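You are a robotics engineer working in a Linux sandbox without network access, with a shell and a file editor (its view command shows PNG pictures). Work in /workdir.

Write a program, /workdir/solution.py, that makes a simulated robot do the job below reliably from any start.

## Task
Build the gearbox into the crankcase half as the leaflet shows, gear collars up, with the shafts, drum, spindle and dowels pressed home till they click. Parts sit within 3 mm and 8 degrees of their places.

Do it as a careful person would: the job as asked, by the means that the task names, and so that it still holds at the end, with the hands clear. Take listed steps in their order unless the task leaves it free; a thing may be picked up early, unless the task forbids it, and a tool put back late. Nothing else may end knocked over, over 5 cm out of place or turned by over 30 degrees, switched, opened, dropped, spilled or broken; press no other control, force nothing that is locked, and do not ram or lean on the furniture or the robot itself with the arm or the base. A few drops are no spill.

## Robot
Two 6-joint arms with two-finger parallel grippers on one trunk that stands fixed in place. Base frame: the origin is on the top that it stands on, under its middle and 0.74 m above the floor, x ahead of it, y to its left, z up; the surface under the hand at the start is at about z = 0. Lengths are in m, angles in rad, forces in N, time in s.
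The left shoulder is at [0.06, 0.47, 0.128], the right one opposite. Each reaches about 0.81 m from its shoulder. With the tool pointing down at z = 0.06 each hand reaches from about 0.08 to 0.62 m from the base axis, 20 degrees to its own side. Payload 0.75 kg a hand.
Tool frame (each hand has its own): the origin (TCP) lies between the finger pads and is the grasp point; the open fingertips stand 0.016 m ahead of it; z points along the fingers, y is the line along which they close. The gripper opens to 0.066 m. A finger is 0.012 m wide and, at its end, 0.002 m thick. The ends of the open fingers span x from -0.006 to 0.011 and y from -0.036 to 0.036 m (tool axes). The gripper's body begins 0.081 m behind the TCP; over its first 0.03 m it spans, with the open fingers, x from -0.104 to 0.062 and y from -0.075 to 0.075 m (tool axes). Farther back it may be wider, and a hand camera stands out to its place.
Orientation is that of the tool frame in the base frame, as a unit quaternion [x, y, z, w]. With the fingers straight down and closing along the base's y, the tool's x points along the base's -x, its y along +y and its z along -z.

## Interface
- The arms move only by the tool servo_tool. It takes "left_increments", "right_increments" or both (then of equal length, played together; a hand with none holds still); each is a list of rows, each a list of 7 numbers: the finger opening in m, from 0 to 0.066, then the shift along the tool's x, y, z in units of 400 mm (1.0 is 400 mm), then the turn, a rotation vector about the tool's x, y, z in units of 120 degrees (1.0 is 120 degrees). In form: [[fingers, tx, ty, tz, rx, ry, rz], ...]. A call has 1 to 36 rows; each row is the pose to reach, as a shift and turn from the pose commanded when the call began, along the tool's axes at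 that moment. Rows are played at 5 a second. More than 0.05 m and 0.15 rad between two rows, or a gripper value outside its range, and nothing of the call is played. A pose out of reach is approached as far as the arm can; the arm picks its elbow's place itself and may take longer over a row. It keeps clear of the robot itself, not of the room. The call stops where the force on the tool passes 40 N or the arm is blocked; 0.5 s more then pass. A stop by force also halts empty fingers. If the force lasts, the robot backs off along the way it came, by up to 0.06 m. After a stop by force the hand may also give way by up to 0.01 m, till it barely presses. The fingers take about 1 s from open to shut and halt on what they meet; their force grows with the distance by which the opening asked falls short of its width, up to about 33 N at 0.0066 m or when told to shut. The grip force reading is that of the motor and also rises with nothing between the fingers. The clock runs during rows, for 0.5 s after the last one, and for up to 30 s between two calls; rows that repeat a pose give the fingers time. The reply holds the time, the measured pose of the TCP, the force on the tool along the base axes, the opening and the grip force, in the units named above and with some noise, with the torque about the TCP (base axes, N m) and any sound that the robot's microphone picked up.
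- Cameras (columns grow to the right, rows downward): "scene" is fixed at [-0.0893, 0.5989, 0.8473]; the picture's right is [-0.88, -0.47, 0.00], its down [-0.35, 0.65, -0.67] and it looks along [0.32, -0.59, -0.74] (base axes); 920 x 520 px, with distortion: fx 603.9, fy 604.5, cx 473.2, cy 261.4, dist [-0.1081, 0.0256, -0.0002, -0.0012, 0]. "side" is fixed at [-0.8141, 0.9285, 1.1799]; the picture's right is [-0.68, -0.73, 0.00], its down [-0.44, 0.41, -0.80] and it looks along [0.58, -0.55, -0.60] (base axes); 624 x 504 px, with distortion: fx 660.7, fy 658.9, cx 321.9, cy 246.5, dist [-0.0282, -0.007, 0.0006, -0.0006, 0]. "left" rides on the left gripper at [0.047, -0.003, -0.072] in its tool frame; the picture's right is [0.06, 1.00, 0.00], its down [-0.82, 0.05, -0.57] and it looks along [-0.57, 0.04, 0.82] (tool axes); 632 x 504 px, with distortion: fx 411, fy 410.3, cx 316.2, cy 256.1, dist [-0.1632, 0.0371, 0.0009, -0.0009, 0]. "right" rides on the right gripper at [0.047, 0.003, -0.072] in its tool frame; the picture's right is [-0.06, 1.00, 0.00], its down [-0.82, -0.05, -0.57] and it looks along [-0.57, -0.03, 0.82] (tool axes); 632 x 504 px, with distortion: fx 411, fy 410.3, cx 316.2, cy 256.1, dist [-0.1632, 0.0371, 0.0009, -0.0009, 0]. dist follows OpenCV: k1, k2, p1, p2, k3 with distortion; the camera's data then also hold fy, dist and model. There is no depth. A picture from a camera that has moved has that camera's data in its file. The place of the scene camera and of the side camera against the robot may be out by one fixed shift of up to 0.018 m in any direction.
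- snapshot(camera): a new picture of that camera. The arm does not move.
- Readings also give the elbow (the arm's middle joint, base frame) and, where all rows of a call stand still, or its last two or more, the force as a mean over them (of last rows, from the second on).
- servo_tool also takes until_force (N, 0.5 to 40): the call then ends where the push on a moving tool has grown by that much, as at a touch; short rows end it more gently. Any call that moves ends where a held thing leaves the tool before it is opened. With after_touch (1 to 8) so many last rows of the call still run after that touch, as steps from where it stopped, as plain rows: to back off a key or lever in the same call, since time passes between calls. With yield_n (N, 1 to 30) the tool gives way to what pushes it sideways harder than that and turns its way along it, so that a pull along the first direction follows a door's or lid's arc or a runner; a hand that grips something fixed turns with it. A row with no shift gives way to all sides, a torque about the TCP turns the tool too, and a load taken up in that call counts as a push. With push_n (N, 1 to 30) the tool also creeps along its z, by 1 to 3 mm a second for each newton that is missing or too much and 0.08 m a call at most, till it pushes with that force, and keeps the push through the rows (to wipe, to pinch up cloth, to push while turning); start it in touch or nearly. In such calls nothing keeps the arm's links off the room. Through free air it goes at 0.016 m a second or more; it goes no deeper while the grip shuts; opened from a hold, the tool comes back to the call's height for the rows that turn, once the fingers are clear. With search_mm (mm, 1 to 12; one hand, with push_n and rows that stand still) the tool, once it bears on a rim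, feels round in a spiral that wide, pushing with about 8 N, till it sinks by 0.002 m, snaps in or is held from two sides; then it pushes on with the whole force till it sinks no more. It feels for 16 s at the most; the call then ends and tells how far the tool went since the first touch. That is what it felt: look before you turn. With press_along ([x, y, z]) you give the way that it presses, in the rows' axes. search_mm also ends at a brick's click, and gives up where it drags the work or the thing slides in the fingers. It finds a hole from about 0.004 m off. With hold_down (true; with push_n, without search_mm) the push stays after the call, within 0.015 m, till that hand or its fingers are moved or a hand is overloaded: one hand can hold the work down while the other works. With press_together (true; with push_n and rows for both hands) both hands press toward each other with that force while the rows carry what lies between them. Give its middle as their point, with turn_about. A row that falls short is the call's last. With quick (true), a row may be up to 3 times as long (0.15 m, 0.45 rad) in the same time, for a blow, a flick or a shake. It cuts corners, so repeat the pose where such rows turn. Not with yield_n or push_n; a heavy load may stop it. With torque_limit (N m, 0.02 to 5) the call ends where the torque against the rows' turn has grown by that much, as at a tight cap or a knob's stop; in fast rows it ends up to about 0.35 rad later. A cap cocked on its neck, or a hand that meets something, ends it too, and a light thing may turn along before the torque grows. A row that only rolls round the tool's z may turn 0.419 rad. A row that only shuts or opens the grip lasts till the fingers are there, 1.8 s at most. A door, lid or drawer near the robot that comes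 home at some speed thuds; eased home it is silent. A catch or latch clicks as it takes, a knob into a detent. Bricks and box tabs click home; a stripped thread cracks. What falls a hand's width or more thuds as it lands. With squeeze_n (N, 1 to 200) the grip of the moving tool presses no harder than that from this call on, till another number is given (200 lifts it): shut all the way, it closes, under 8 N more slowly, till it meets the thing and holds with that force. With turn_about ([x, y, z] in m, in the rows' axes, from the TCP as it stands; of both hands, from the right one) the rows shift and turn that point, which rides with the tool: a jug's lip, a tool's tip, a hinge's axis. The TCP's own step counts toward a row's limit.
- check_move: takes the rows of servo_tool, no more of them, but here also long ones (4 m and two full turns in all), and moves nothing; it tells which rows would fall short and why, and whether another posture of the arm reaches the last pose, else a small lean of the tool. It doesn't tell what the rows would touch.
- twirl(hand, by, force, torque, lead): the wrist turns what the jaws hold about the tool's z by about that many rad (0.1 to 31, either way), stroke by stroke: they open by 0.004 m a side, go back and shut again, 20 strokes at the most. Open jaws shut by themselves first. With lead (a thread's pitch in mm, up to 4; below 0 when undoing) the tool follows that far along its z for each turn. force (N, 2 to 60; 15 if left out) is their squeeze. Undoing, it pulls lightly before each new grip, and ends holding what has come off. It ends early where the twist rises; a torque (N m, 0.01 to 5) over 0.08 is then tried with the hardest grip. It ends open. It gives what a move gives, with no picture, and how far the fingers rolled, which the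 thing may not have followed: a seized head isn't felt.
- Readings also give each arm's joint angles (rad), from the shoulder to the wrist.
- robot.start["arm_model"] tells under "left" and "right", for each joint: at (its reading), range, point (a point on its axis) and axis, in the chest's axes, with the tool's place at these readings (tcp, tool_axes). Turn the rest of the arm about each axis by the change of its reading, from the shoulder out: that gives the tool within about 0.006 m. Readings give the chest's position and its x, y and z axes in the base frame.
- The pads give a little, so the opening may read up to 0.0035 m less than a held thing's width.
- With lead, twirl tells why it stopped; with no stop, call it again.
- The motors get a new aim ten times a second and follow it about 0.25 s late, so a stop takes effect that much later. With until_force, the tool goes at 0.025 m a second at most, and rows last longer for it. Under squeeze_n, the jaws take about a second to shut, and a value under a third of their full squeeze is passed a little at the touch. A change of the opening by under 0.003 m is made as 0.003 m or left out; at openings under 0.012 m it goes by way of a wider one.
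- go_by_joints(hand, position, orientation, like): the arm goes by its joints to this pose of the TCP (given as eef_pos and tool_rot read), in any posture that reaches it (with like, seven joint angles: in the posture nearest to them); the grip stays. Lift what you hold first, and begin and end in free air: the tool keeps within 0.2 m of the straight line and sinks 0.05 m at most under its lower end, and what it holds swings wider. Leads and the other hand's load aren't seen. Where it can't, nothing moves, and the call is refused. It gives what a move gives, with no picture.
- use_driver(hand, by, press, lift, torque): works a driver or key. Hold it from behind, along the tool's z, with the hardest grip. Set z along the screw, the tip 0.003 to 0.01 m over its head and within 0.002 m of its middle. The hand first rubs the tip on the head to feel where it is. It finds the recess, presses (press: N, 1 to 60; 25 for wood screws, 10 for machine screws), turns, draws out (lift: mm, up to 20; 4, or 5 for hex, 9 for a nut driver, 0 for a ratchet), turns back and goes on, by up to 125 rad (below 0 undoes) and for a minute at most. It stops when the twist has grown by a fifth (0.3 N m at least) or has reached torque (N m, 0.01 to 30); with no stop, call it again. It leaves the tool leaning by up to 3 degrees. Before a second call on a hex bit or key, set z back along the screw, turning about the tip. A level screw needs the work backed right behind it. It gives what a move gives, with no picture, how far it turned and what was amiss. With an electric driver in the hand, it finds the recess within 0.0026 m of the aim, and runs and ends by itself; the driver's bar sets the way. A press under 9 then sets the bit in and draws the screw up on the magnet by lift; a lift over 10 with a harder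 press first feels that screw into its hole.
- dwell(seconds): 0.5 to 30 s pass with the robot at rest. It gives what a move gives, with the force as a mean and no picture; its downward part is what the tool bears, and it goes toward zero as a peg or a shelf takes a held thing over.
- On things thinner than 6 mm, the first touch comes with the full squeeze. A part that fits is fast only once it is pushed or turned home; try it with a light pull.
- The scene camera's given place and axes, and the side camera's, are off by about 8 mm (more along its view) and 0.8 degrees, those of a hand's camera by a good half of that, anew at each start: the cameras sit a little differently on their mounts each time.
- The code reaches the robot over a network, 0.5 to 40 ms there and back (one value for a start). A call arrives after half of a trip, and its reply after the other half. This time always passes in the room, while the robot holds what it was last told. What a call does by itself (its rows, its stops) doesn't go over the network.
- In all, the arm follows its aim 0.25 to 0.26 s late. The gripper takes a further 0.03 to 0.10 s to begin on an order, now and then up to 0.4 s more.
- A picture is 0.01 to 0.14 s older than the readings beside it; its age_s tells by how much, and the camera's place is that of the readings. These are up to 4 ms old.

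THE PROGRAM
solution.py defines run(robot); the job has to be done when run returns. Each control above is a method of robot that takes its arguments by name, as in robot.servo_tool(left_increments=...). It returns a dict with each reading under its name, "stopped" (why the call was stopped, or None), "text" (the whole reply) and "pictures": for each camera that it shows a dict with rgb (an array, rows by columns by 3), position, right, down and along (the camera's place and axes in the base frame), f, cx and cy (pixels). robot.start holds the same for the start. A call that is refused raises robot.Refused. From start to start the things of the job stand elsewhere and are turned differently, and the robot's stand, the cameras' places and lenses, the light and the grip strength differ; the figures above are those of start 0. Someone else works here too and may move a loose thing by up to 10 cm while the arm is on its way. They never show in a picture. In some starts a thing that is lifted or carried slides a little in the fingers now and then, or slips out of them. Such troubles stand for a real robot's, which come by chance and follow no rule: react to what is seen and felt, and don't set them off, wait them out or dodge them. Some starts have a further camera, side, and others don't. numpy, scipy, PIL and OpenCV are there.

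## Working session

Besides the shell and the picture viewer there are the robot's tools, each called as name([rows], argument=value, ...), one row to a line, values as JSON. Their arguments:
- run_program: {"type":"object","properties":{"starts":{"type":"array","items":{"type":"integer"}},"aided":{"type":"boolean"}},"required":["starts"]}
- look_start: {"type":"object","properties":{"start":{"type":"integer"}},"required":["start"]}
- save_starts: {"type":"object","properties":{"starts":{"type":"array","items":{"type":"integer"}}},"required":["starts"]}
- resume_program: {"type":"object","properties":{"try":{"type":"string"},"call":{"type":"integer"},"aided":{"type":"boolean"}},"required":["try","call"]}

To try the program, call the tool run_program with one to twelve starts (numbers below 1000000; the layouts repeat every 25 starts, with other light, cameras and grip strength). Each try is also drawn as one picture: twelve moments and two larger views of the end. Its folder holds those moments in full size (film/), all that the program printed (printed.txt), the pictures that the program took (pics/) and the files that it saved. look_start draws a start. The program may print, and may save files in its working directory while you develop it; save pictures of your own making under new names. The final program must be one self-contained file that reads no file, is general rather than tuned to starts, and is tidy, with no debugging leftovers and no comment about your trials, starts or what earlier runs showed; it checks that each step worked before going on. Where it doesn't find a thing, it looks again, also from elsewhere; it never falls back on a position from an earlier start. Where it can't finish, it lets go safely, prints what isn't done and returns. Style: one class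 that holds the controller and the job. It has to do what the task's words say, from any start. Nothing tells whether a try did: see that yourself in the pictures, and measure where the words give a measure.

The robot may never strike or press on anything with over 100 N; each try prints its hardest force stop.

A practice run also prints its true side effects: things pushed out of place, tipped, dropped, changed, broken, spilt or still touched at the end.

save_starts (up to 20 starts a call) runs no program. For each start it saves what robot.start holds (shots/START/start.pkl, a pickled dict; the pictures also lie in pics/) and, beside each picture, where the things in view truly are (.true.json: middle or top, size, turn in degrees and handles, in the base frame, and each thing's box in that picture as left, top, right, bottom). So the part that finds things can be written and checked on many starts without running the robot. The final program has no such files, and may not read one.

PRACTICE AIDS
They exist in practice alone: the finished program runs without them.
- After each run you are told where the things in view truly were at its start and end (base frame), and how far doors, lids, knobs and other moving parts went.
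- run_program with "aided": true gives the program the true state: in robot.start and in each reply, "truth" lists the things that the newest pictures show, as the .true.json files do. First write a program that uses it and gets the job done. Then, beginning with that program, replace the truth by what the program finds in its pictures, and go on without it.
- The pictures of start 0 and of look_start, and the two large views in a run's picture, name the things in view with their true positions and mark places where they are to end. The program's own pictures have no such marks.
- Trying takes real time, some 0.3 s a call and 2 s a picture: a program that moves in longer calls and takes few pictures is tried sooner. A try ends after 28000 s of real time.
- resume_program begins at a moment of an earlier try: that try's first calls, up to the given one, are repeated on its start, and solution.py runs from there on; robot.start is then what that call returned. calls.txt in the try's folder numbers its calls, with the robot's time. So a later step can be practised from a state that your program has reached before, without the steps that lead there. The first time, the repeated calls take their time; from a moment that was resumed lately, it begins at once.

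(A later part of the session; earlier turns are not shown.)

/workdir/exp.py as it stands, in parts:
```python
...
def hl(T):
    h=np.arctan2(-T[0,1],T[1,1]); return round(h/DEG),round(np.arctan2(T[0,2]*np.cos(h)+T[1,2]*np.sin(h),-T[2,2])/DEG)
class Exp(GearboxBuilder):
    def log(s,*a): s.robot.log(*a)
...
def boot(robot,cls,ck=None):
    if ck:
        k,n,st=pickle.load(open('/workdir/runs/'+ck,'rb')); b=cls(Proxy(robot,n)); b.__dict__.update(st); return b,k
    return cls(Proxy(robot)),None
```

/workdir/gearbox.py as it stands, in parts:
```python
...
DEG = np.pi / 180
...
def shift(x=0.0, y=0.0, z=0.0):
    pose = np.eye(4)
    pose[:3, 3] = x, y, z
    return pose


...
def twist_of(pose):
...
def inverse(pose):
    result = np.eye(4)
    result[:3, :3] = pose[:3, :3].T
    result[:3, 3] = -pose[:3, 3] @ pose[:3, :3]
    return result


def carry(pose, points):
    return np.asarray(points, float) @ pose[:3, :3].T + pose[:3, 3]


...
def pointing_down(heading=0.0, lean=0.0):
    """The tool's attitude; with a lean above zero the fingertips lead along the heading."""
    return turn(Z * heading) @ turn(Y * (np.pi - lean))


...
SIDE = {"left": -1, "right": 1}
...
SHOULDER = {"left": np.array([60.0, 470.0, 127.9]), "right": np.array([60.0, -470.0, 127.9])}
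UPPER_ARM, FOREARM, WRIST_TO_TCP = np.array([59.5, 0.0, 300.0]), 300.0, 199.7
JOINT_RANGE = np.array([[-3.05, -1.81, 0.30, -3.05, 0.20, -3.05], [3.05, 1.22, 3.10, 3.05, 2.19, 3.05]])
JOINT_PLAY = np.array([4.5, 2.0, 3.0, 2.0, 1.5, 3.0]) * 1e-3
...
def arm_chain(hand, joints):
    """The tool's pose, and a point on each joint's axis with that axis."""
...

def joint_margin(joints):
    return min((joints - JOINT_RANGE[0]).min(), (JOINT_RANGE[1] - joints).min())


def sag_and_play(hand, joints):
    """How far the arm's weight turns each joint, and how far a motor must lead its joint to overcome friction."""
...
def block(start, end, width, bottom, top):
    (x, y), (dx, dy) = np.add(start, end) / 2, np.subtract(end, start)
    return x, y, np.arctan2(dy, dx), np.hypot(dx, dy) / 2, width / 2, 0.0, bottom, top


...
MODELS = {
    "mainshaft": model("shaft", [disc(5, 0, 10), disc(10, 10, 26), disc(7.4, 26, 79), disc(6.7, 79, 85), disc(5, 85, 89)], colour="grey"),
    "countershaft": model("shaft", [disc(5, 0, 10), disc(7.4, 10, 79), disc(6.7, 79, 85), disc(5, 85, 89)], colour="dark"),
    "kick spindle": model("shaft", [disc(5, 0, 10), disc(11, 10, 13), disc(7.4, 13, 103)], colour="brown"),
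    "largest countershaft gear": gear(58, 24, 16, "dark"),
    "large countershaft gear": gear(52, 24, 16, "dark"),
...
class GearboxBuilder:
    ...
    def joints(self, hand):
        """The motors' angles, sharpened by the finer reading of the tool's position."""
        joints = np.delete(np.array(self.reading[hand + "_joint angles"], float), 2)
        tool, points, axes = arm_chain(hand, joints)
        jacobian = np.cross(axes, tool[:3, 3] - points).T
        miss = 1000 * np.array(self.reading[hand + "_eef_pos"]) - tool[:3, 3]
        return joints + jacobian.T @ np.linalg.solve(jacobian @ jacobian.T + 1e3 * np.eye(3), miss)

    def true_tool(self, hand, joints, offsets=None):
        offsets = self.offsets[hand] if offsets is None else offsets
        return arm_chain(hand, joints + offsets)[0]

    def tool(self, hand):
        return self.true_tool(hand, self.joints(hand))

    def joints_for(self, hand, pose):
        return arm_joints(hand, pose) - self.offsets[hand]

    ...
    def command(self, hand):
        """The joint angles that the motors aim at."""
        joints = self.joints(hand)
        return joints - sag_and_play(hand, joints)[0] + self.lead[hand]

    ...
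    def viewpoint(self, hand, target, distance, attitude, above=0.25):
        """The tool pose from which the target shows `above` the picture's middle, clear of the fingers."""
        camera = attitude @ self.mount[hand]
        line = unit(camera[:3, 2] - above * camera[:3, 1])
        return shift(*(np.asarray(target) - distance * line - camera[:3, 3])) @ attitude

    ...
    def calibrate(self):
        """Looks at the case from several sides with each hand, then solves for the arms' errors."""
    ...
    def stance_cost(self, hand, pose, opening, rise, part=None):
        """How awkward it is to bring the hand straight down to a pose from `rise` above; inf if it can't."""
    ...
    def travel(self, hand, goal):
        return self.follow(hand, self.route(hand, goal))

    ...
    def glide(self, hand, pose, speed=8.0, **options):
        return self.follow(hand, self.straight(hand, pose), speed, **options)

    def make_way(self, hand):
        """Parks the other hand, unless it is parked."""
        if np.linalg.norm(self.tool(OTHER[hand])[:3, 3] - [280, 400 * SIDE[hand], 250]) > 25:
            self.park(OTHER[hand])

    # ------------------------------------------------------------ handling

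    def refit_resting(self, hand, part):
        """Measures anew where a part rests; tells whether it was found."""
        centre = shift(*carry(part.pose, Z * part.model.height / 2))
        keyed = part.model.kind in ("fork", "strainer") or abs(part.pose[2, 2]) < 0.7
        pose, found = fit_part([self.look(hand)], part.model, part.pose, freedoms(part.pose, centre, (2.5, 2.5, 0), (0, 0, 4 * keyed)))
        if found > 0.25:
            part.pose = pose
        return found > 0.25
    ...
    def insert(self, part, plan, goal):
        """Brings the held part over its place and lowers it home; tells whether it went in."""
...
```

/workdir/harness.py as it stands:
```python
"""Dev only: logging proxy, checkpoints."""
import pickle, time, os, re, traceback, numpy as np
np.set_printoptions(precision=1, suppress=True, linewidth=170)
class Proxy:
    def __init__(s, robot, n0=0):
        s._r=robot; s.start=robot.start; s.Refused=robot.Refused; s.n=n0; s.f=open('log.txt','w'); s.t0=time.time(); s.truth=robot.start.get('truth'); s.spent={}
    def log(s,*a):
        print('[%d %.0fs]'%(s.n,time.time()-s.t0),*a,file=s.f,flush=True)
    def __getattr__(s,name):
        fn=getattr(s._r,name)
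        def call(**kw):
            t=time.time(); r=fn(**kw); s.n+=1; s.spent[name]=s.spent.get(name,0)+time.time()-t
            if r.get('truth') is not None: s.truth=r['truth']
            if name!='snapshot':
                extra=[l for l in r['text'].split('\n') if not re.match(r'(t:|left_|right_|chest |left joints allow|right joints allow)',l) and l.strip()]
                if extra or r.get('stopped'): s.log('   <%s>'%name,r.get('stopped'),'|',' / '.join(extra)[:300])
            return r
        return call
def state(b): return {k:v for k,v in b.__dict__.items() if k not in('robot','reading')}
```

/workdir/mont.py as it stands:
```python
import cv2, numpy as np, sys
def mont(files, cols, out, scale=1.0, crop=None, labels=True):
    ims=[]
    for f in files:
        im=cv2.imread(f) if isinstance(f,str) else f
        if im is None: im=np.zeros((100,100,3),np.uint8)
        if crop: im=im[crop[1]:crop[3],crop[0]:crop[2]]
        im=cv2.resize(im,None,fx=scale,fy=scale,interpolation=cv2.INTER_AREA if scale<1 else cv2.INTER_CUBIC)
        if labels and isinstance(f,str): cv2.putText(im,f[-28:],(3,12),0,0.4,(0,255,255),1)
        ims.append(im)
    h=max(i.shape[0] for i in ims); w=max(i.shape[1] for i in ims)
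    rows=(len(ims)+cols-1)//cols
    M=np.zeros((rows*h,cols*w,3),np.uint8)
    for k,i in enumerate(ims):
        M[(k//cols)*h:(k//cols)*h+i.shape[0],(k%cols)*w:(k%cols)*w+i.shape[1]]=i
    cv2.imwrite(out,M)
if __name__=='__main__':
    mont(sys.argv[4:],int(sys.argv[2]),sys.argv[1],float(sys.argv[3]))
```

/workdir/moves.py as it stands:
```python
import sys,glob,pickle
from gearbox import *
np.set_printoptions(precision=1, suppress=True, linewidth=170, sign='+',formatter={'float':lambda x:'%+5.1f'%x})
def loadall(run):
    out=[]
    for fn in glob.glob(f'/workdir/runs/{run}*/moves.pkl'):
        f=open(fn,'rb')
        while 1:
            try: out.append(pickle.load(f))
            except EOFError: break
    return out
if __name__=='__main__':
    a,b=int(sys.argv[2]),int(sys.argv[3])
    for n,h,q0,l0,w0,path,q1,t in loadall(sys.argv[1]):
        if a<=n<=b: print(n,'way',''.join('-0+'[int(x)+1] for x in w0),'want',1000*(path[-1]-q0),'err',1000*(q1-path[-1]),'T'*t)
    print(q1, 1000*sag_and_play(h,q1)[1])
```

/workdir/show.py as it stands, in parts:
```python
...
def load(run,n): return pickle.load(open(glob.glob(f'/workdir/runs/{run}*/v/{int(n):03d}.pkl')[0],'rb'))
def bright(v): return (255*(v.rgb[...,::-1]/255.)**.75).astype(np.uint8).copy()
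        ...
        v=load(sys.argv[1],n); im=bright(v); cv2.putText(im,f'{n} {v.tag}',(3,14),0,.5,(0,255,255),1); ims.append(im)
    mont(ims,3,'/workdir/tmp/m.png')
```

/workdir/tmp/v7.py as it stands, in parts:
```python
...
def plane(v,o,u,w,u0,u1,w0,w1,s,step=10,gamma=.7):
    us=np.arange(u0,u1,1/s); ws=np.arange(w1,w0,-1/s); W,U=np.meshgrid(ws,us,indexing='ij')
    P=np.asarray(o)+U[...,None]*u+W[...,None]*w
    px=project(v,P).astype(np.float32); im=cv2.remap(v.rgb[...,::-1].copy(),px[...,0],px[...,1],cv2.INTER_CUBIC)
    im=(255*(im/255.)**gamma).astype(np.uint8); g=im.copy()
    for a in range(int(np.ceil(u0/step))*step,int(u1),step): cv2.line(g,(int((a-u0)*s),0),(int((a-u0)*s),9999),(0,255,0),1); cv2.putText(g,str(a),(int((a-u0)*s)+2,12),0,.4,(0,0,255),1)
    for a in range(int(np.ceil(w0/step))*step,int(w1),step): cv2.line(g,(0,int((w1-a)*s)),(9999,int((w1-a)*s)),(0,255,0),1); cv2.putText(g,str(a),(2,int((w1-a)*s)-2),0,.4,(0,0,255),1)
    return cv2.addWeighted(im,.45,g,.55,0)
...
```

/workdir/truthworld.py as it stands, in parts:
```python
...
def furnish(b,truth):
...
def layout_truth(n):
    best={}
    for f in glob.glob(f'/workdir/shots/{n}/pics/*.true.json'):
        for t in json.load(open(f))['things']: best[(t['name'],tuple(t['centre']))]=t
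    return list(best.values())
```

```bash
cd /workdir; cut -c1-170 runs/020_start3/log.txt | sed 's/^\[\([0-9]*\) [0-9]*s\] */\1 /; s/  */ /g; s/moved.*found 0.00//' | head -60; cat tmp/v7.py | head -30
```

```text
35 <servo_tool> None | left hand out of reach, approached as far as the arm can: row 9 (row 9: the arm would meet the robot's body; short by 0.015 m and 0.035 rad
36 top  truth-fit [0. 0. 0.] tilt 0 yaw 93.0
37 <servo_tool> None | left hand out of reach, approached as far as the arm can: row 1 (row 1: the arm would meet the robot's body; short by 0.01 m and 0.052 rad)
38 oblique  truth-fit [0. 0. 0.] tilt 0 yaw 93.0
40 top  truth-fit [0. 0. 0.] tilt 0 yaw -76.0
42 oblique  truth-fit [0. 0. 0.] tilt 0 yaw -76.0
44 top  truth-fit [0. 0. 0.] tilt 0 yaw -140.0
46 oblique  truth-fit [0. 0. 0.] tilt 0 yaw -140.0
46 skip medium mainshaft gear top
48 oblique  truth-fit [0. 0. 0.] tilt 0 yaw 156.0
48 skip shift drum top
50 oblique  truth-fit [0. 0. 0.] tilt 90 yaw -48.0
50 skip kick spindle top
52 oblique  
52 skip mainshaft top
54 oblique  truth-fit [0. 0. 0.5] tilt 0 yaw -91.0
54 skip countershaft top
56 oblique  truth-fit [0. 0. 0.5] tilt 0 yaw -91.0
56 skip kick pinion top
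56 skip kick pinion oblique
56 skip case dowel top
58 oblique  
58 skip small mainshaft gear top
58 skip small mainshaft gear oblique
61 top  truth-fit [-46. 29. 0.] tilt 0 yaw 86.0
62 <servo_tool> stopped in row 12 (right hand): the arm was blocked (upper arm on something outside); the commanded pose is now the measured one | the right uppe
63 oblique  truth-fit [-73. 46. 0.] tilt 0 yaw 87.0
64 <servo_tool> None | the right upper arm leant on something, up to 6 N / hardest press of base, trunk or arm so far: 32 N / stops so far: 1
65 top  truth-fit [0. 0. 0.] tilt 0 yaw 31.0
65 skip small countershaft gear oblique
66 <servo_tool> None | hardest press of base, trunk or arm so far: 32 N / stops so far: 1
67 top  truth-fit [0. 0. 0.] tilt 0 yaw 67.0
68 <servo_tool> None | hardest press of base, trunk or arm so far: 32 N / stops so far: 1
69 oblique  truth-fit [0. 0. 0.] tilt 0 yaw 67.0
70 <servo_tool> None | hardest press of base, trunk or arm so far: 32 N / stops so far: 1
71 top  truth-fit [0. 0. 0.] tilt 0 yaw -101.0
72 <servo_tool> None | hardest press of base, trunk or arm so far: 32 N / stops so far: 1
73 oblique  truth-fit [0. 0. 0.] tilt 0 yaw -101.0
74 <servo_tool> None | hardest press of base, trunk or arm so far: 32 N / stops so far: 1
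75 top  truth-fit [0. 0. 0.] tilt 0 yaw -101.0
76 <servo_tool> None | hardest press of base, trunk or arm so far: 32 N / stops so far: 1
77 oblique  truth-fit [0. 0. 0.] tilt 0 yaw -101.0
78 <servo_tool> None | hardest press of base, trunk or arm so far: 32 N / stops so far: 1
79 top  truth-fit [0. 0. 0.] tilt 0 yaw -101.0
80 <servo_tool> None | hardest press of base, trunk or arm so far: 32 N / stops so far: 1
81 oblique  truth-fit [0. 0. 0.] tilt 0 yaw -101.0
81 skip large countershaft gear top
82 <servo_tool> None | hardest press of base, trunk or arm so far: 32 N / stops so far: 1
83 oblique  truth-fit [0. 0. 0.] tilt 0 yaw -4.0
83 skip case dowel top
84 <servo_tool> None | hardest press of base, trunk or arm so far: 32 N / stops so far: 1
85 oblique  
import sys; sys.path.insert(0,'/workdir')
import pickle
from gearbox import *
from mont import mont
class Rb: pass
def load():
    L=pickle.load(open('/workdir/runs/007_start3/log.pkl','rb')); r=Rb(); r.start=L[0]['r']; b=GearboxBuilder(r)
    S=pickle.load(open('/workdir/tmp/sight.pkl','rb')); b.sightings=S['runs/007_start3']+S['runs/008_start3']; b.solve_calibration()
    V=[]
    for l in L:
        b.reading=l['r']; v=b.view_of(l['cam'],l['pic']); del v.channels; V.append(v)
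    pickle.dump((V,b.case),open('/workdir/tmp/v7.pkl','wb'))
def plane(v,o,u,w,u0,u1,w0,w1,s,step=10,gamma=.7):
    us=np.arange(u0,u1,1/s); ws=np.arange(w1,w0,-1/s); W,U=np.meshgrid(ws,us,indexing='ij')
    P=np.asarray(o)+U[...,None]*u+W[...,None]*w
    px=project(v,P).astype(np.float32); im=cv2.remap(v.rgb[...,::-1].copy(),px[...,0],px[...,1],cv2.INTER_CUBIC)
    im=(255*(im/255.)**gamma).astype(np.uint8); g=im.copy()
    for a in range(int(np.ceil(u0/step))*step,int(u1),step): cv2.line(g,(int((a-u0)*s),0),(int((a-u0)*s),9999),(0,255,0),1); cv2.putText(g,str(a),(int((a-u0)*s)+2,12),0,.4,(0,0,255),1)
    for a in range(int(np.ceil(w0/step))*step,int(w1),step): cv2.line(g,(0,int((w1-a)*s)),(9999,int((w1-a)*s)),(0,255,0),1); cv2.putText(g,str(a),(2,int((w1-a)*s)-2),0,.4,(0,0,255),1)
    return cv2.addWeighted(im,.45,g,.55,0)
def facing(v,c,*a,**k):
    d=unit(np.r_[np.asarray(c)[:2]-v.camera[:2,3],0]); return plane(v,[c[0],c[1],0],np.cross(d,Z),Z,*a,**k)
if __name__=='__main__': load()
```

```bash
cd /workdir; grep -E "^\[(35|62) " runs/020_start3/log.txt; python - <<'E'
import pickle
from moves import loadall
from gearbox import *
np.set_printoptions(precision=2,suppress=True,formatter=None)
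for m in loadall('020'):
    if m[0] in(35,37,62): T,P,A=arm_chain(m[1],m[7]); print(m[0],m[7],'tcp',T[:3,3].round(),'elbow',P[2].round(),'wrist',P[4].round(),'z',T[:3,2],'x',T[:3,0])
E
cat > tmp/gears.py <<'E'
import sys; sys.path.insert(0,'/workdir'); sys.path.insert(0,'/workdir/tmp')
from show import *
from v7 import plane
ims=[]
for n in (40,42,48,65,67,69,83,61):
    v=load('020',n); c=v.expect[:3,3].copy(); m=MODELS[v.name]
    if n==61: c[:2]+=[-46,29]
    c[2]=10; R=m.radius+5
    im=plane(v,c,X,Y,-R,R,-R,R,370/(2*R),step=100,gamma=.55); cv2.putText(im,f'{n} {v.name} R{m.radius}',(3,360),0,.5,(0,255,255)); ims.append(im)
mont(ims,4,'/workdir/tmp/m.png')
E
python tmp/gears.py
```

```text
[35 1s]    <servo_tool> None | left hand out of reach, approached as far as the arm can: row 9 (row 9: the arm would meet the robot's body; short by 0.015 m and 0.035 rad)
[62 21s]    <servo_tool> stopped in row 12 (right hand): the arm was blocked (upper arm on something outside); the commanded pose is now the measured one | the right upper arm leant on something, up to 34 N / hardest press of base, trunk or arm so far: 32 N / stops so far: 1 / stopped in row 12 (right hand): the arm was blocked (upper arm on something outside); the commanded pose is now the measured one
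35 [+1.34 +0.96 +0.62 -0.03 +1.96 -0.02] tcp [+180.  -16.  +63.] elbow [+124. +197. +250.] wrist [+192.  -95. +246.] z [-0.06 +0.39 -0.92] x [-0.2  +0.89 +0.4 ]
37 [+1.34 +0.97 +0.61 -0.03 +1.97 -0.02] tcp [+180.  -17.  +64.] elbow [+124. +197. +249.] wrist [+192.  -96. +247.] z [-0.06 +0.39 -0.92] x [-0.2  +0.89 +0.4 ]
62 [+1.17 -0.38 +2.6  -0.   +0.58 +0.  ] tcp [+159. -238.  +61.] elbow [ +38. -523. +428.] wrist [+132. -301. +249.] z [+0.14 +0.32 -0.94] x [-0.36 -0.86 -0.34]
```

View /workdir/tmp/m.png

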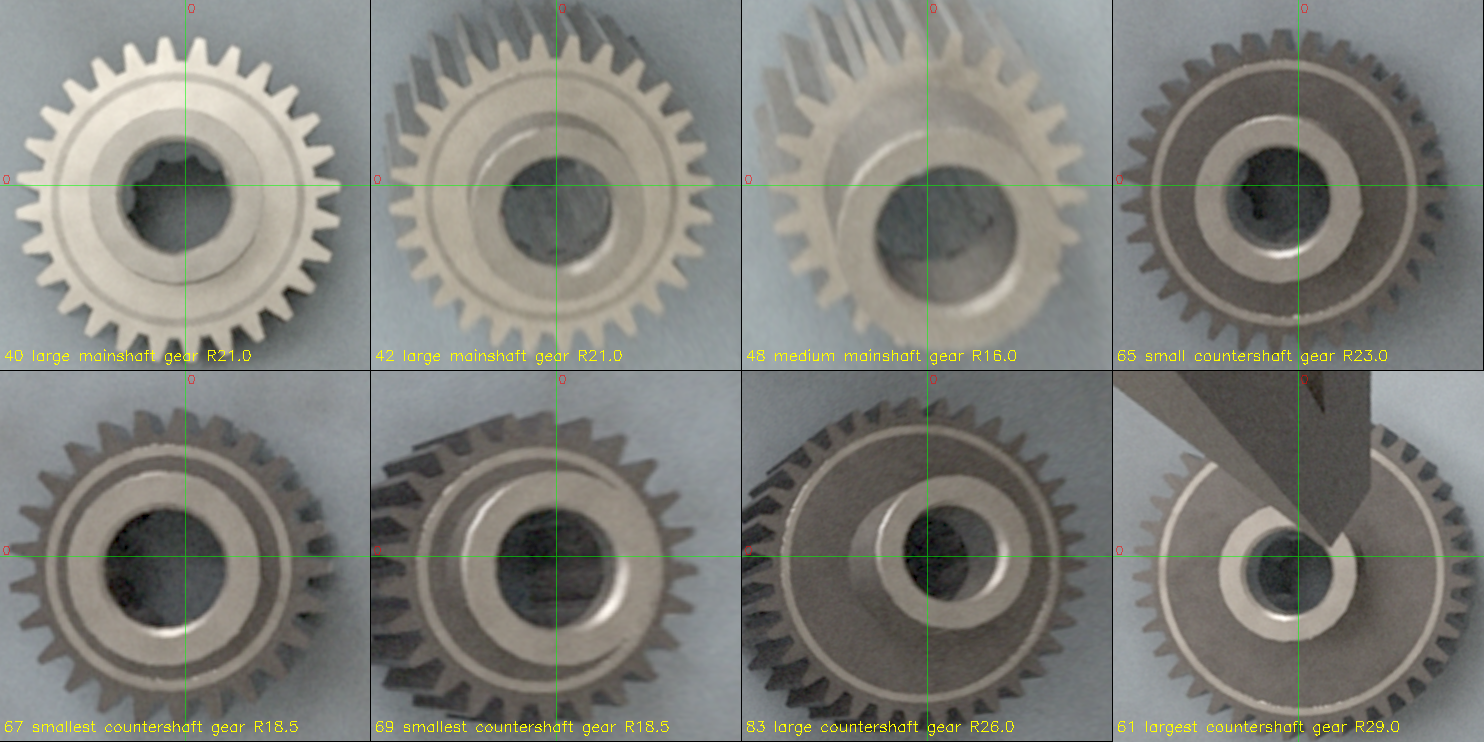

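```bash
cd /workdir; cat > tmp/others.py <<'E'
import sys; sys.path.insert(0,'/workdir'); sys.path.insert(0,'/workdir/tmp')
from show import *
from v7 import plane,facing
ims=[]
def add(im,t): cv2.putText(im,t,(3,im.shape[0]-6),0,.5,(0,255,255)); ims.append(im)
v=load('020',44); T=v.expect
add(plane(v,carry(T,[0,0,4]),T[:3,0],T[:3,1],-14,52,-25,25,7.4,step=10,gamma=.6),'fork z4')
v=load('020',46); add(plane(v,carry(T,[0,0,16]),T[:3,0],T[:3,1],-22,44,-25,25,7.4,step=10,gamma=.6),'fork z16')
v=load('020',71); print(v.name); T=v.expect; add(plane(v,carry(T,[0,0,2]),X,Y,-24,24,-18,18,10,step=5,gamma=.6),'%s'%v.name)
v=load('020',77); print(v.name); T=v.expect; add(plane(v,carry(T,[0,0,2]),X,Y,-24,24,-18,18,10,step=5,gamma=.6),'%s'%v.name)
v=load('020',73); print(v.name); im=bright(v)[40:410,70:560]; add(im.copy(),'73')
v=load('020',50); im=bright(v)[0:370,70:560]; add(im.copy(),'50')
v=load('020',52); im=bright(v)[0:370,70:560]; add(im.copy(),'52')
v=load('020',58); im=bright(v)[0:370,70:560]; add(im.copy(),'58')
v=load('020',85); im=bright(v)[0:370,70:560]; add(im.copy(),'85')
mont(ims,3,'/workdir/tmp/m.png')
E
python tmp/others.py
```

```text
oil strainer
thrust washer
oil strainer
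```

View /workdir/tmp/m.png

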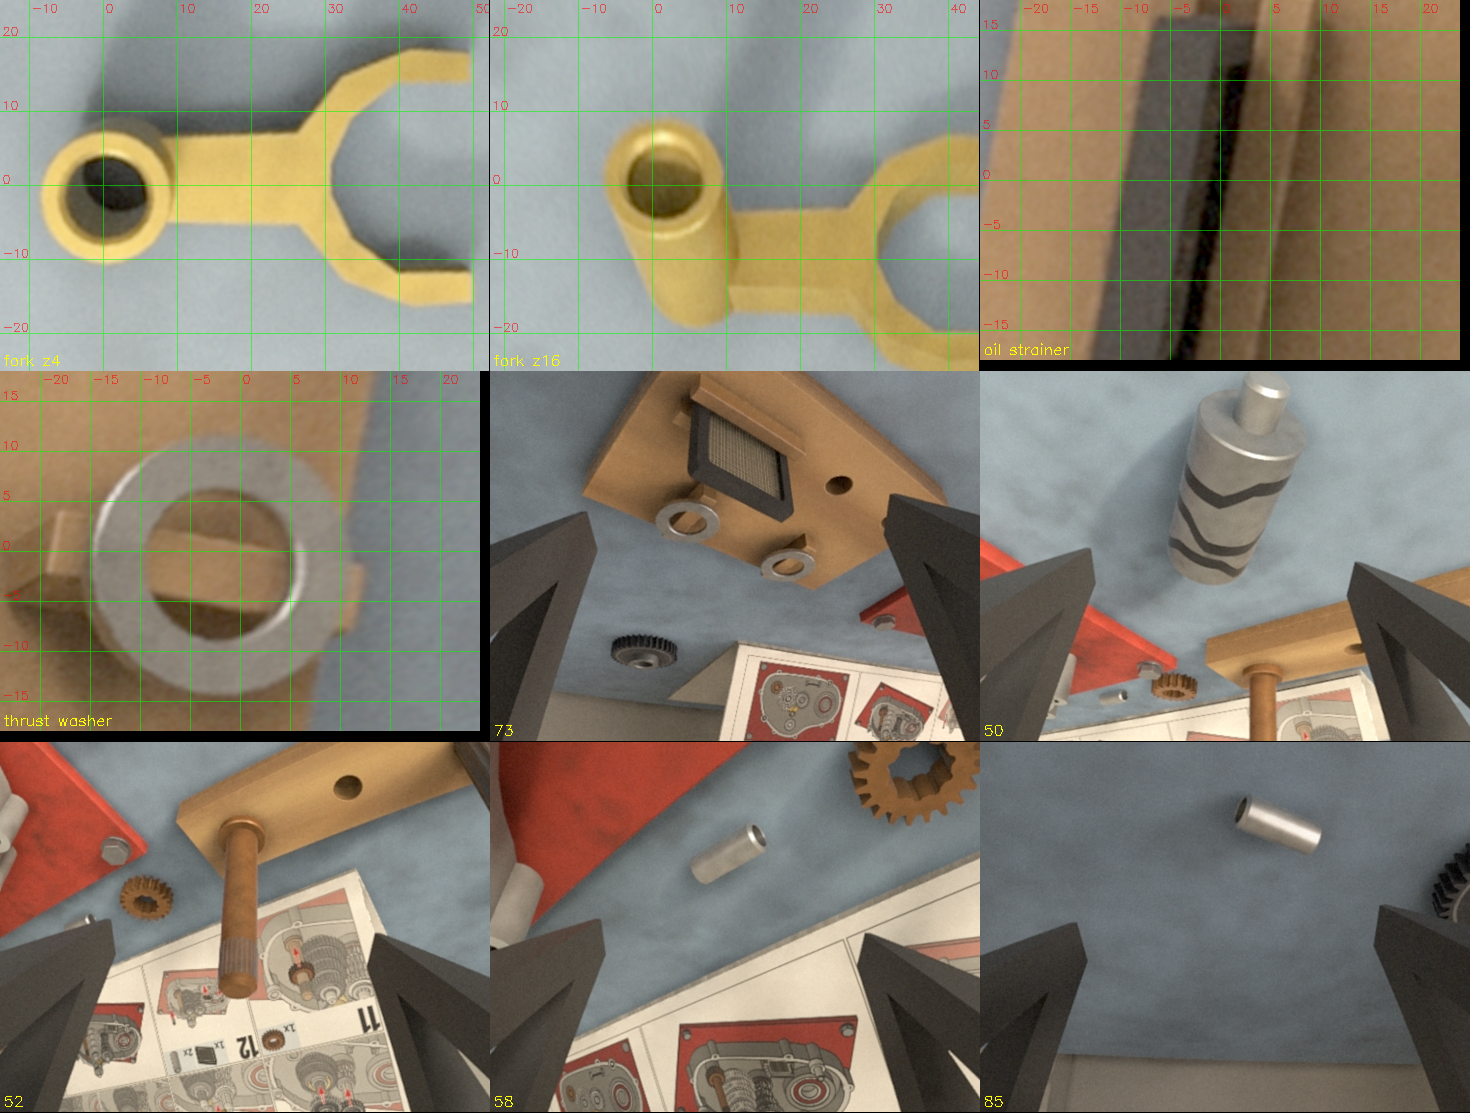

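```bash
cd /workdir; python - <<'E'
from truthworld import *
np.set_printoptions(precision=0,suppress=True)
for n in range(25):
    L=layout_truth(n); T={t['name']:t for t in L}; c=lambda t:1000*np.array(t['centre'][:2])
    near=min(L,key=lambda t:np.linalg.norm(c(t))); ns=min(L,key=lambda t:min(np.linalg.norm(c(t)-SHOULDER[h][:2]) for h in SIDE)); far=max(L,key=lambda t:min(np.linalg.norm(c(t)-SHOULDER[h][:2]) for h in SIDE))
    f=lambda k:'%s %4.0f'%(c(T[k]),T[k]['yaw']) if k in T else '-'
    print(n,len(L),'ms',f('mainshaft'),'str',f('oil strainer'),'near',near['name'][:9],c(near),'sh',c(ns),'far',c(far))
E
cat > solution.py <<'E'
import sys; sys.path.insert(0,'/workdir')
from exp import *
def run(robot):
    b,k=boot(robot,Exp,'013_start3/ck00.pkl')
    h='left'; first=True
    for head,lean in ((-90,0),(0,0),(180,0),(90,0),(-90,30),(180,30)):
      for z in (15,150):
        for ang in (0,45):
            d=np.array([np.cos(ang*DEG),np.sin(ang*DEG),0]); A=pointing_down(head*DEG,lean*DEG); C=inverse(arm_chain(h,b.command(h))[0]); rs=np.arange(260,50,-10)
            rows=[]
            for r in rs:
                t=twist_of(C@shift(*(d*r+Z*z))@A); rows.append([.066,*(t[:3]/400).tolist(),*(t[3:]/(120*DEG)).tolist()])
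            t0=time.time(); r=robot.check_move(left_increments=rows)
            if first: b.log(list(r.keys()),r['text']); first=False
            m=re.search(r"rows? (\d+)[^;]*?robot's body",r['text'])
            b.log(head,lean,z,ang,'%.1fs'%(time.time()-t0),rs[int(m.group(1))-1] if m else None,r['text'][:150])
E
```

```text
0 16 ms [476. 184.]  -88 str [ 403. -331.]  -87 near shift for [170. -42.] sh [  65. -274.] far [478. 134.]
1 16 ms [448. 371.]  -89 str [ 401. -328.]  -98 near smallest  [ 132. -124.] sh [ 216. -373.] far [527. -25.]
2 16 ms [464. 343.]  -97 str [ 351. -317.] -101 near shift dru [151.  88.] sh [118. 295.] far [521.   5.]
3 16 ms [497. 346.]  -91 str [ 366. -294.] -101 near shift for [137.  23.] sh [ 199. -353.] far [ 612. -259.]
4 16 ms [513. 301.] -108 str [ 466. -328.] -100 near shift dru [141. -21.] sh [ 223. -292.] far [522.   3.]
5 16 ms [494. 335.]  -81 str [ 539. -305.]  -86 near large mai [102.  56.] sh [ 215. -243.] far [ 580. -238.]
6 16 ms [430. 356.]  -89 str [ 402. -266.]  -90 near large cou [105. -31.] sh [194. 253.] far [ 568. -325.]
7 16 ms [468. 335.] -100 str [ 463. -328.]  -59 near shift for [ 75. 166.] sh [ 228. -274.] far [516. -56.]
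8 16 ms [411. 348.]  -87 str [ 450. -343.]  -72 near shift for [114.  76.] sh [ 178. -352.] far [485. 222.]
9 16 ms [384. 338.]  -79 str [ 401. -278.]  -92 near medium ma [ 97. -21.] sh [ 288. -306.] far [514.   0.]
10 16 ms [506. 359.]  -97 str [ 479. -306.]  -93 near shift for [106.  88.] sh [207. 411.] far [535. 109.]
11 16 ms [472. 324.]  -87 str [ 395. -348.]  -93 near shift for [172.  80.] sh [ 52. 240.] far [ 466. -156.]
12 16 ms [435. 245.]  -90 str [ 402. -410.]  -88 near smallest  [182. -45.] sh [ 229. -281.] far [454.  14.]
13 16 ms [489. 273.]  -85 str [ 450. -363.]  -96 near small mai [174.  38.] sh [ 185. -235.] far [506. -58.]
14 16 ms [466. 320.] -102 str [ 412. -328.] -103 near shift for [ 57. 159.] sh [ 253. -430.] far [ 473. -129.]
15 16 ms [477. 345.]  -84 str [ 446. -288.] -112 near medium ma [168.  13.] sh [ 149. -251.] far [688. 263.]
16 16 ms [508. 360.]  -97 str [ 373. -338.] -104 near large cou [ 102. -107.] sh [ 63. 309.] far [526. 123.]
17 16 ms [485. 351.]  -98 str [ 427. -311.]  -88 near kick pini [136. -15.] sh [150. 327.] far [552. 256.]
18 16 ms [457. 368.]  -85 str [ 429. -278.]  -95 near small cou [  99. -153.] sh [ 86. 245.] far [680. 284.]
19 16 ms [480. 347.]  -81 str [ 357. -269.]  -97 near kick pini [106. 136.] sh [ 255. -436.] far [509. -73.]
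20 16 ms [427. 299.]  -90 str [ 425. -320.]  -94 near shift for [178.  14.] sh [ 237. -441.] far [488. -62.]
21 16 ms [485. 345.]  -90 str [ 437. -273.] -102 near shift for [108. 100.] sh [ 244. -329.] far [575. 350.]
22 16 ms [404. 339.]  -95 str [ 387. -319.]  -99 near small mai [96. 47.] sh [ 253. -381.] far [ 647. -280.]
23 16 ms [467. 358.] -111 str [ 462. -280.]  -84 near smallest  [ 137. -132.] sh [193. 305.] far [ 599. -301.]
24 16 ms [386. 367.]  -92 str [ 409. -287.]  -88 near large mai [168.  49.] sh [ 82. 302.] far [459. 142.]
```

resume_program(try="013_start3", call=34)

```text
start 3: the program ran to its end; ended at 68 s after 24 calls; force stops 0; side effects: none; picture: runs/021_start3/film.png
truly, at the start (base frame, m): largest countershaft gear middle [0.168, -0.218, 0.008], turned 89.0 degrees; large countershaft gear middle [0.612, -0.259, 0.008], turned -4.0 degrees; small countershaft gear middle [0.199, -0.353, 0.008], turned 31.0 degrees; smallest countershaft gear middle [0.359, -0.424, 0.007], turned 67.0 degrees; small mainshaft gear middle [0.602, 0.341, 0.008], turned -12.0 degrees; medium mainshaft gear middle [0.251, 0.0, 0.008], turned 156.0 degrees; large mainshaft gear middle [0.145, 0.223, 0.007], turned -76.0 degrees; kick pinion middle [0.514, 0.103, 0.005], turned 34.0 degrees; shift fork middle [0.234, 0.3, 0.008], turned -140.0 degrees; shift fork middle [0.137, 0.023, 0.008], turned 93.0 degrees; thrust washer middle [0.423, -0.24, 0.025], turned -101.0 degrees; thrust washer middle [0.413, -0.295, 0.025], turned -101.0 degrees; oil strainer middle [0.366, -0.294, 0.033], turned -101.0 degrees; mainshaft middle [0.497, 0.346, 0.051], turned -91.0 degrees; countershaft middle [0.497, 0.296, 0.051], turned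 -91.0 degrees; shift drum middle [0.377, 0.238, 0.015], turned -48.0 degrees
truly, at the end (base frame, m): largest countershaft gear middle [0.168, -0.218, 0.008], turned 89.0 degrees; large countershaft gear middle [0.612, -0.259, 0.008], turned -4.0 degrees; small countershaft gear middle [0.199, -0.353, 0.008], turned 31.0 degrees; smallest countershaft gear middle [0.359, -0.424, 0.007], turned 67.0 degrees; small mainshaft gear middle [0.602, 0.341, 0.008], turned -12.0 degrees; medium mainshaft gear middle [0.251, 0.0, 0.008], turned 156.0 degrees; large mainshaft gear middle [0.145, 0.223, 0.007], turned -76.0 degrees; kick pinion middle [0.514, 0.103, 0.005], turned 34.0 degrees; shift fork middle [0.234, 0.3, 0.008], turned -140.0 degrees; shift fork middle [0.137, 0.023, 0.008], turned 93.0 degrees; thrust washer middle [0.423, -0.24, 0.025], turned -101.0 degrees; thrust washer middle [0.413, -0.295, 0.025], turned -101.0 degrees; oil strainer middle [0.366, -0.294, 0.033], turned -101.0 degrees; mainshaft middle [0.497, 0.346, 0.051], turned -91.0 degrees; countershaft middle [0.497, 0.296, 0.051], turned -91.0 degrees; shift drum middle [0.377, 0.238, 0.015], turned -48.0 degrees
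```

```bash
cd /workdir; head -c 1300 runs/021_start3/log.txt; echo; tail -n 24 runs/021_start3/log.txt | cut -c1-190
```

```text
[34 0s] ['stopped', 'text', 'left hand would fall short', 'pictures'] left hand would fall short: row 11, 12, 13, 14, 15, 16, 17, 18, 19, 20, 21 (row 11: the arm would meet the robot's body; short by 0.01 m and 0.0 rad; no clear posture reaches the last pose from here)
[34 0s] -90 0 15 0 0.2s 160 left hand would fall short: row 11, 12, 13, 14, 15, 16, 17, 18, 19, 20, 21 (row 11: the arm would meet the robot's body; short by 0.01 m and 0.0 rad; 
[34 0s] -90 0 15 45 0.2s 190 left hand would fall short: row 8, 9, 10, 11, 12, 13, 14, 15, 16, 17, 18, 19, 20, 21 (row 8: the arm would meet the robot's body; short by 0.005 m and
[34 0s] -90 0 150 0 0.1s 160 left hand would fall short: row 11, 12, 13, 14, 15, 16, 17, 18, 19, 20, 21 (row 11: the arm would meet the robot's body; short by 0.01 m and 0.0 rad; 
[34 1s] -90 0 150 45 0.2s 190 left hand would fall short: row 8, 9, 10, 11, 12, 13, 14, 15, 16, 17, 18, 19, 20, 21 (row 8: the arm would meet the robot's body; short by 0.005 m and
[34 1s] 0 0 15 0 0.2s 160 left hand would fall short: row 11, 12, 13, 14, 15, 16, 17, 18, 19, 20, 21 (row 11: the arm would meet the robot's body; short by 0.01 m and 0.0 rad; 
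[34 1s] 0 0 15 45 0.2s 190 left hand would fall short: row 8, 9, 10, 11, 12, 13, 14, 15, 16, 17, 18, 19, 20, 21 (row 8: the arm would
[34 0s] -90 0 15 0 0.2s 160 left hand would fall short: row 11, 12, 13, 14, 15, 16, 17, 18, 19, 20, 21 (row 11: the arm would meet the robot's body; short by 0.01 m and 0.0 rad; 
[34 0s] -90 0 15 45 0.2s 190 left hand would fall short: row 8, 9, 10, 11, 12, 13, 14, 15, 16, 17, 18, 19, 20, 21 (row 8: the arm would meet the robot's body; short by 0.005 m and
[34 0s] -90 0 150 0 0.1s 160 left hand would fall short: row 11, 12, 13, 14, 15, 16, 17, 18, 19, 20, 21 (row 11: the arm would meet the robot's body; short by 0.01 m and 0.0 rad; 
[34 1s] -90 0 150 45 0.2s 190 left hand would fall short: row 8, 9, 10, 11, 12, 13, 14, 15, 16, 17, 18, 19, 20, 21 (row 8: the arm would meet the robot's body; short by 0.005 m and
[34 1s] 0 0 15 0 0.2s 160 left hand would fall short: row 11, 12, 13, 14, 15, 16, 17, 18, 19, 20, 21 (row 11: the arm would meet the robot's body; short by 0.01 m and 0.0 rad; 
[34 1s] 0 0 15 45 0.2s 190 left hand would fall short: row 8, 9, 10, 11, 12, 13, 14, 15, 16, 17, 18, 19, 20, 21 (row 8: the arm would meet the robot's body; short by 0.003 m and
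[34 1s] 0 0 150 0 0.2s 160 left hand would fall short: row 11, 12, 13, 14, 15, 16, 17, 18, 19, 20, 21 (row 11: the arm would meet the robot's body; short by 0.01 m and 0.0 rad; 
[34 1s] 0 0 150 45 0.2s 190 left hand would fall short: row 8, 9, 10, 11, 12, 13, 14, 15, 16, 17, 18, 19, 20, 21 (row 8: the arm would meet the robot's body; short by 0.005 m and
[34 2s] 180 0 15 0 0.2s 160 left hand would fall short: row 11, 12, 13, 14, 15, 16, 17, 18, 19, 20, 21 (row 11: the arm would meet the robot's body; short by 0.01 m and 0.0 rad; 
[34 2s] 180 0 15 45 0.3s 190 left hand would fall short: row 8, 9, 10, 11, 12, 13, 14, 15, 16, 17, 18, 19, 20, 21 (row 8: the arm would meet the robot's body; short by 0.005 m and
[34 2s] 180 0 150 0 0.2s 160 left hand would fall short: row 11, 12, 13, 14, 15, 16, 17, 18, 19, 20, 21 (row 11: the arm would meet the robot's body; short by 0.011 m and 0.0 rad;
[34 2s] 180 0 150 45 0.2s 190 left hand would fall short: row 8, 9, 10, 11, 12, 13, 14, 15, 16, 17, 18, 19, 20, 21 (row 8: the arm would meet the robot's body; short by 0.005 m and
[34 2s] 90 0 15 0 0.2s 160 left hand would fall short: row 11, 12, 13, 14, 15, 16, 17, 18, 19, 20, 21 (row 11: the arm would meet the robot's body; short by 0.01 m and 0.0 rad; 
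[34 3s] 90 0 15 45 0.2s 190 left hand would fall short: row 8, 9, 10, 11, 12, 13, 14, 15, 16, 17, 18, 19, 20, 21 (row 8: the arm would meet the robot's body; short by 0.005 m and
[34 3s] 90 0 150 0 0.2s 160 left hand would fall short: row 11, 12, 13, 14, 15, 16, 17, 18, 19, 20, 21 (row 11: the arm would meet the robot's body; short by 0.011 m and 0.0 rad;
[34 3s] 90 0 150 45 0.2s 190 left hand would fall short: row 8, 9, 10, 11, 12, 13, 14, 15, 16, 17, 18, 19, 20, 21 (row 8: the arm would meet the robot's body; short by 0.005 m and
[34 3s] -90 30 15 0 0.1s 140 left hand would fall short: row 13, 14, 15, 16, 17, 18, 19, 20, 21 (row 13: the arm would meet the robot's body; short by 0.007 m and 0.0 rad; no clea
[34 3s] -90 30 15 45 0.2s 160 left hand would fall short: row 11, 12, 13, 14, 15, 16, 17, 18, 19, 20, 21 (row 11: the arm would meet the robot's body; short by 0.008 m and 0.0 rad;
[34 3s] -90 30 150 0 0.1s 140 left hand would fall short: row 13, 14, 15, 16, 17, 18, 19, 20, 21 (row 13: the arm would meet the robot's body; short by 0.008 m and 0.0 rad; no clea
[34 4s] -90 30 150 45 0.2s 160 left hand would fall short: row 11, 12, 13, 14, 15, 16, 17, 18, 19, 20, 21 (row 11: the arm would meet the robot's body; short by 0.008 m and 0.0 rad;
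[34 4s] 180 30 15 0 0.1s 60 left hand would fall short: row 21 (row 21: the arm would meet the robot's body; short by 0.01 m and 0.0 rad; no clear posture reaches the last pose f
[34 4s] 180 30 15 45 0.1s 70 left hand would fall short: row 20, 21 (row 20: the arm would meet the robot's body; short by 0.012 m and 0.0 rad; no clear posture reaches the last p
[34 4s] 180 30 150 0 0.1s 60 left hand would fall short: row 21 (row 21: the arm would meet the robot's body; short by 0.011 m and 0.0 rad; no clear posture reaches the last pose 
[34 4s] 180 30 150 45 0.1s 70 left hand would fall short: row 20, 21 (row 20: the arm would meet the robot's body; short by 0.012 m and 0.0 rad; no clear posture reaches the last p
```

```bash
cd /workdir; python - <<'E'
s=open('gearbox.py').read()
s=s.replace("[3.05, 1.22, 3.10, 3.05, 2.19, 3.05]])","[1.34, 1.22, 3.10, 3.05, 2.19, 3.05]])")
s=s.replace('''def joint_margin(joints):
    return min((joints - JOINT_RANGE[0]).min(), (JOINT_RANGE[1] - joints).min())
''','''def joint_margin(joints):
    """How far the joints are from their limits, and the upper arm from leaning out over the stand's side."""
    return min((joints - JOINT_RANGE[0]).min(), (JOINT_RANGE[1] - joints).min(),
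               0.19 + np.sin(joints[1]) * np.sin(joints[0]))
''')
s=s.replace('''    # ------------------------------------------------------------ handling
''','''    # ------------------------------------------------------------ searching

    def look_down(self, x, y, distance=310):
        """A picture of a place on the table, from as nearly overhead as a hand gets with ease."""
        options = []
        for hand in SIDE:
            now = self.joints(hand)
            for heading in np.arange(0, 360, 30) * DEG:
                for lean in np.array([-45, -32, -20, -8, 5, 18]) * DEG:
                    pose = self.viewpoint(hand, (x, y, 0), distance, pointing_down(heading, lean))
                    cost = ((lean + 20 * DEG) / 0.2) ** 2 + 0.4 * abs(self.joints_for(hand, pose) - now).sum()
                    options.append((cost + 0.01 * y * SIDE[hand], hand, pose))
        best = np.inf, None, None
        for cost, hand, pose in sorted(options, key=lambda option: option[0]):
            if cost < best[0]:
                best = min(best, (cost + self.stance_cost(hand, pose, 66, 0), hand, pose), key=lambda option: option[0])
        if best[1] is None:
            return None
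        _, hand, pose = best
        self.make_way(hand)
        self.opening[hand] = 66
        self.travel(hand, pose)
        return self.look(hand)

    # ------------------------------------------------------------ handling
''')
open('gearbox.py','w').write(s)
E
cat > solution.py <<'E'
import sys; sys.path.insert(0,'/workdir')
from exp import *
class E2(Exp):
    saved=[]
    def look(s,h):
        v=super().look(h); s.saved.append(Record(**{k:x for k,x in vars(v).items() if k!='channels'})); return v
SURVEY = ((520,0),(330,160),(130,110),(150,320),(350,350),(480,190),(600,340),(130,-90),(320,-190),(160,-290),(350,-390),(480,-210),(600,-350))
def run(robot):
    b,k=boot(robot,E2)
    fit=b.calibrate(); b.log(b.case[:3,3],len(b.sightings),'rms',np.sqrt(np.mean(fit.fun**2)))
    for v in b.saved: v.tool=b.true_tool(v.hand,v.joints); v.camera=v.tool@b.mount[v.hand]
    furnish(b,[]); b.fixtures.append(Record(pose=np.eye(4),solids=[block((100,0),(700,0),900,0,115)]))
    for x,y in SURVEY:
        v=b.look_down(x,y)
        if v: b.log(x,y,v.hand,hl(v.tool),v.camera[:3,3])
    pickle.dump((b.saved,b.case,b.offsets,b.mount),open('survey.pkl','wb'))
E
```

```text
(no output)
```

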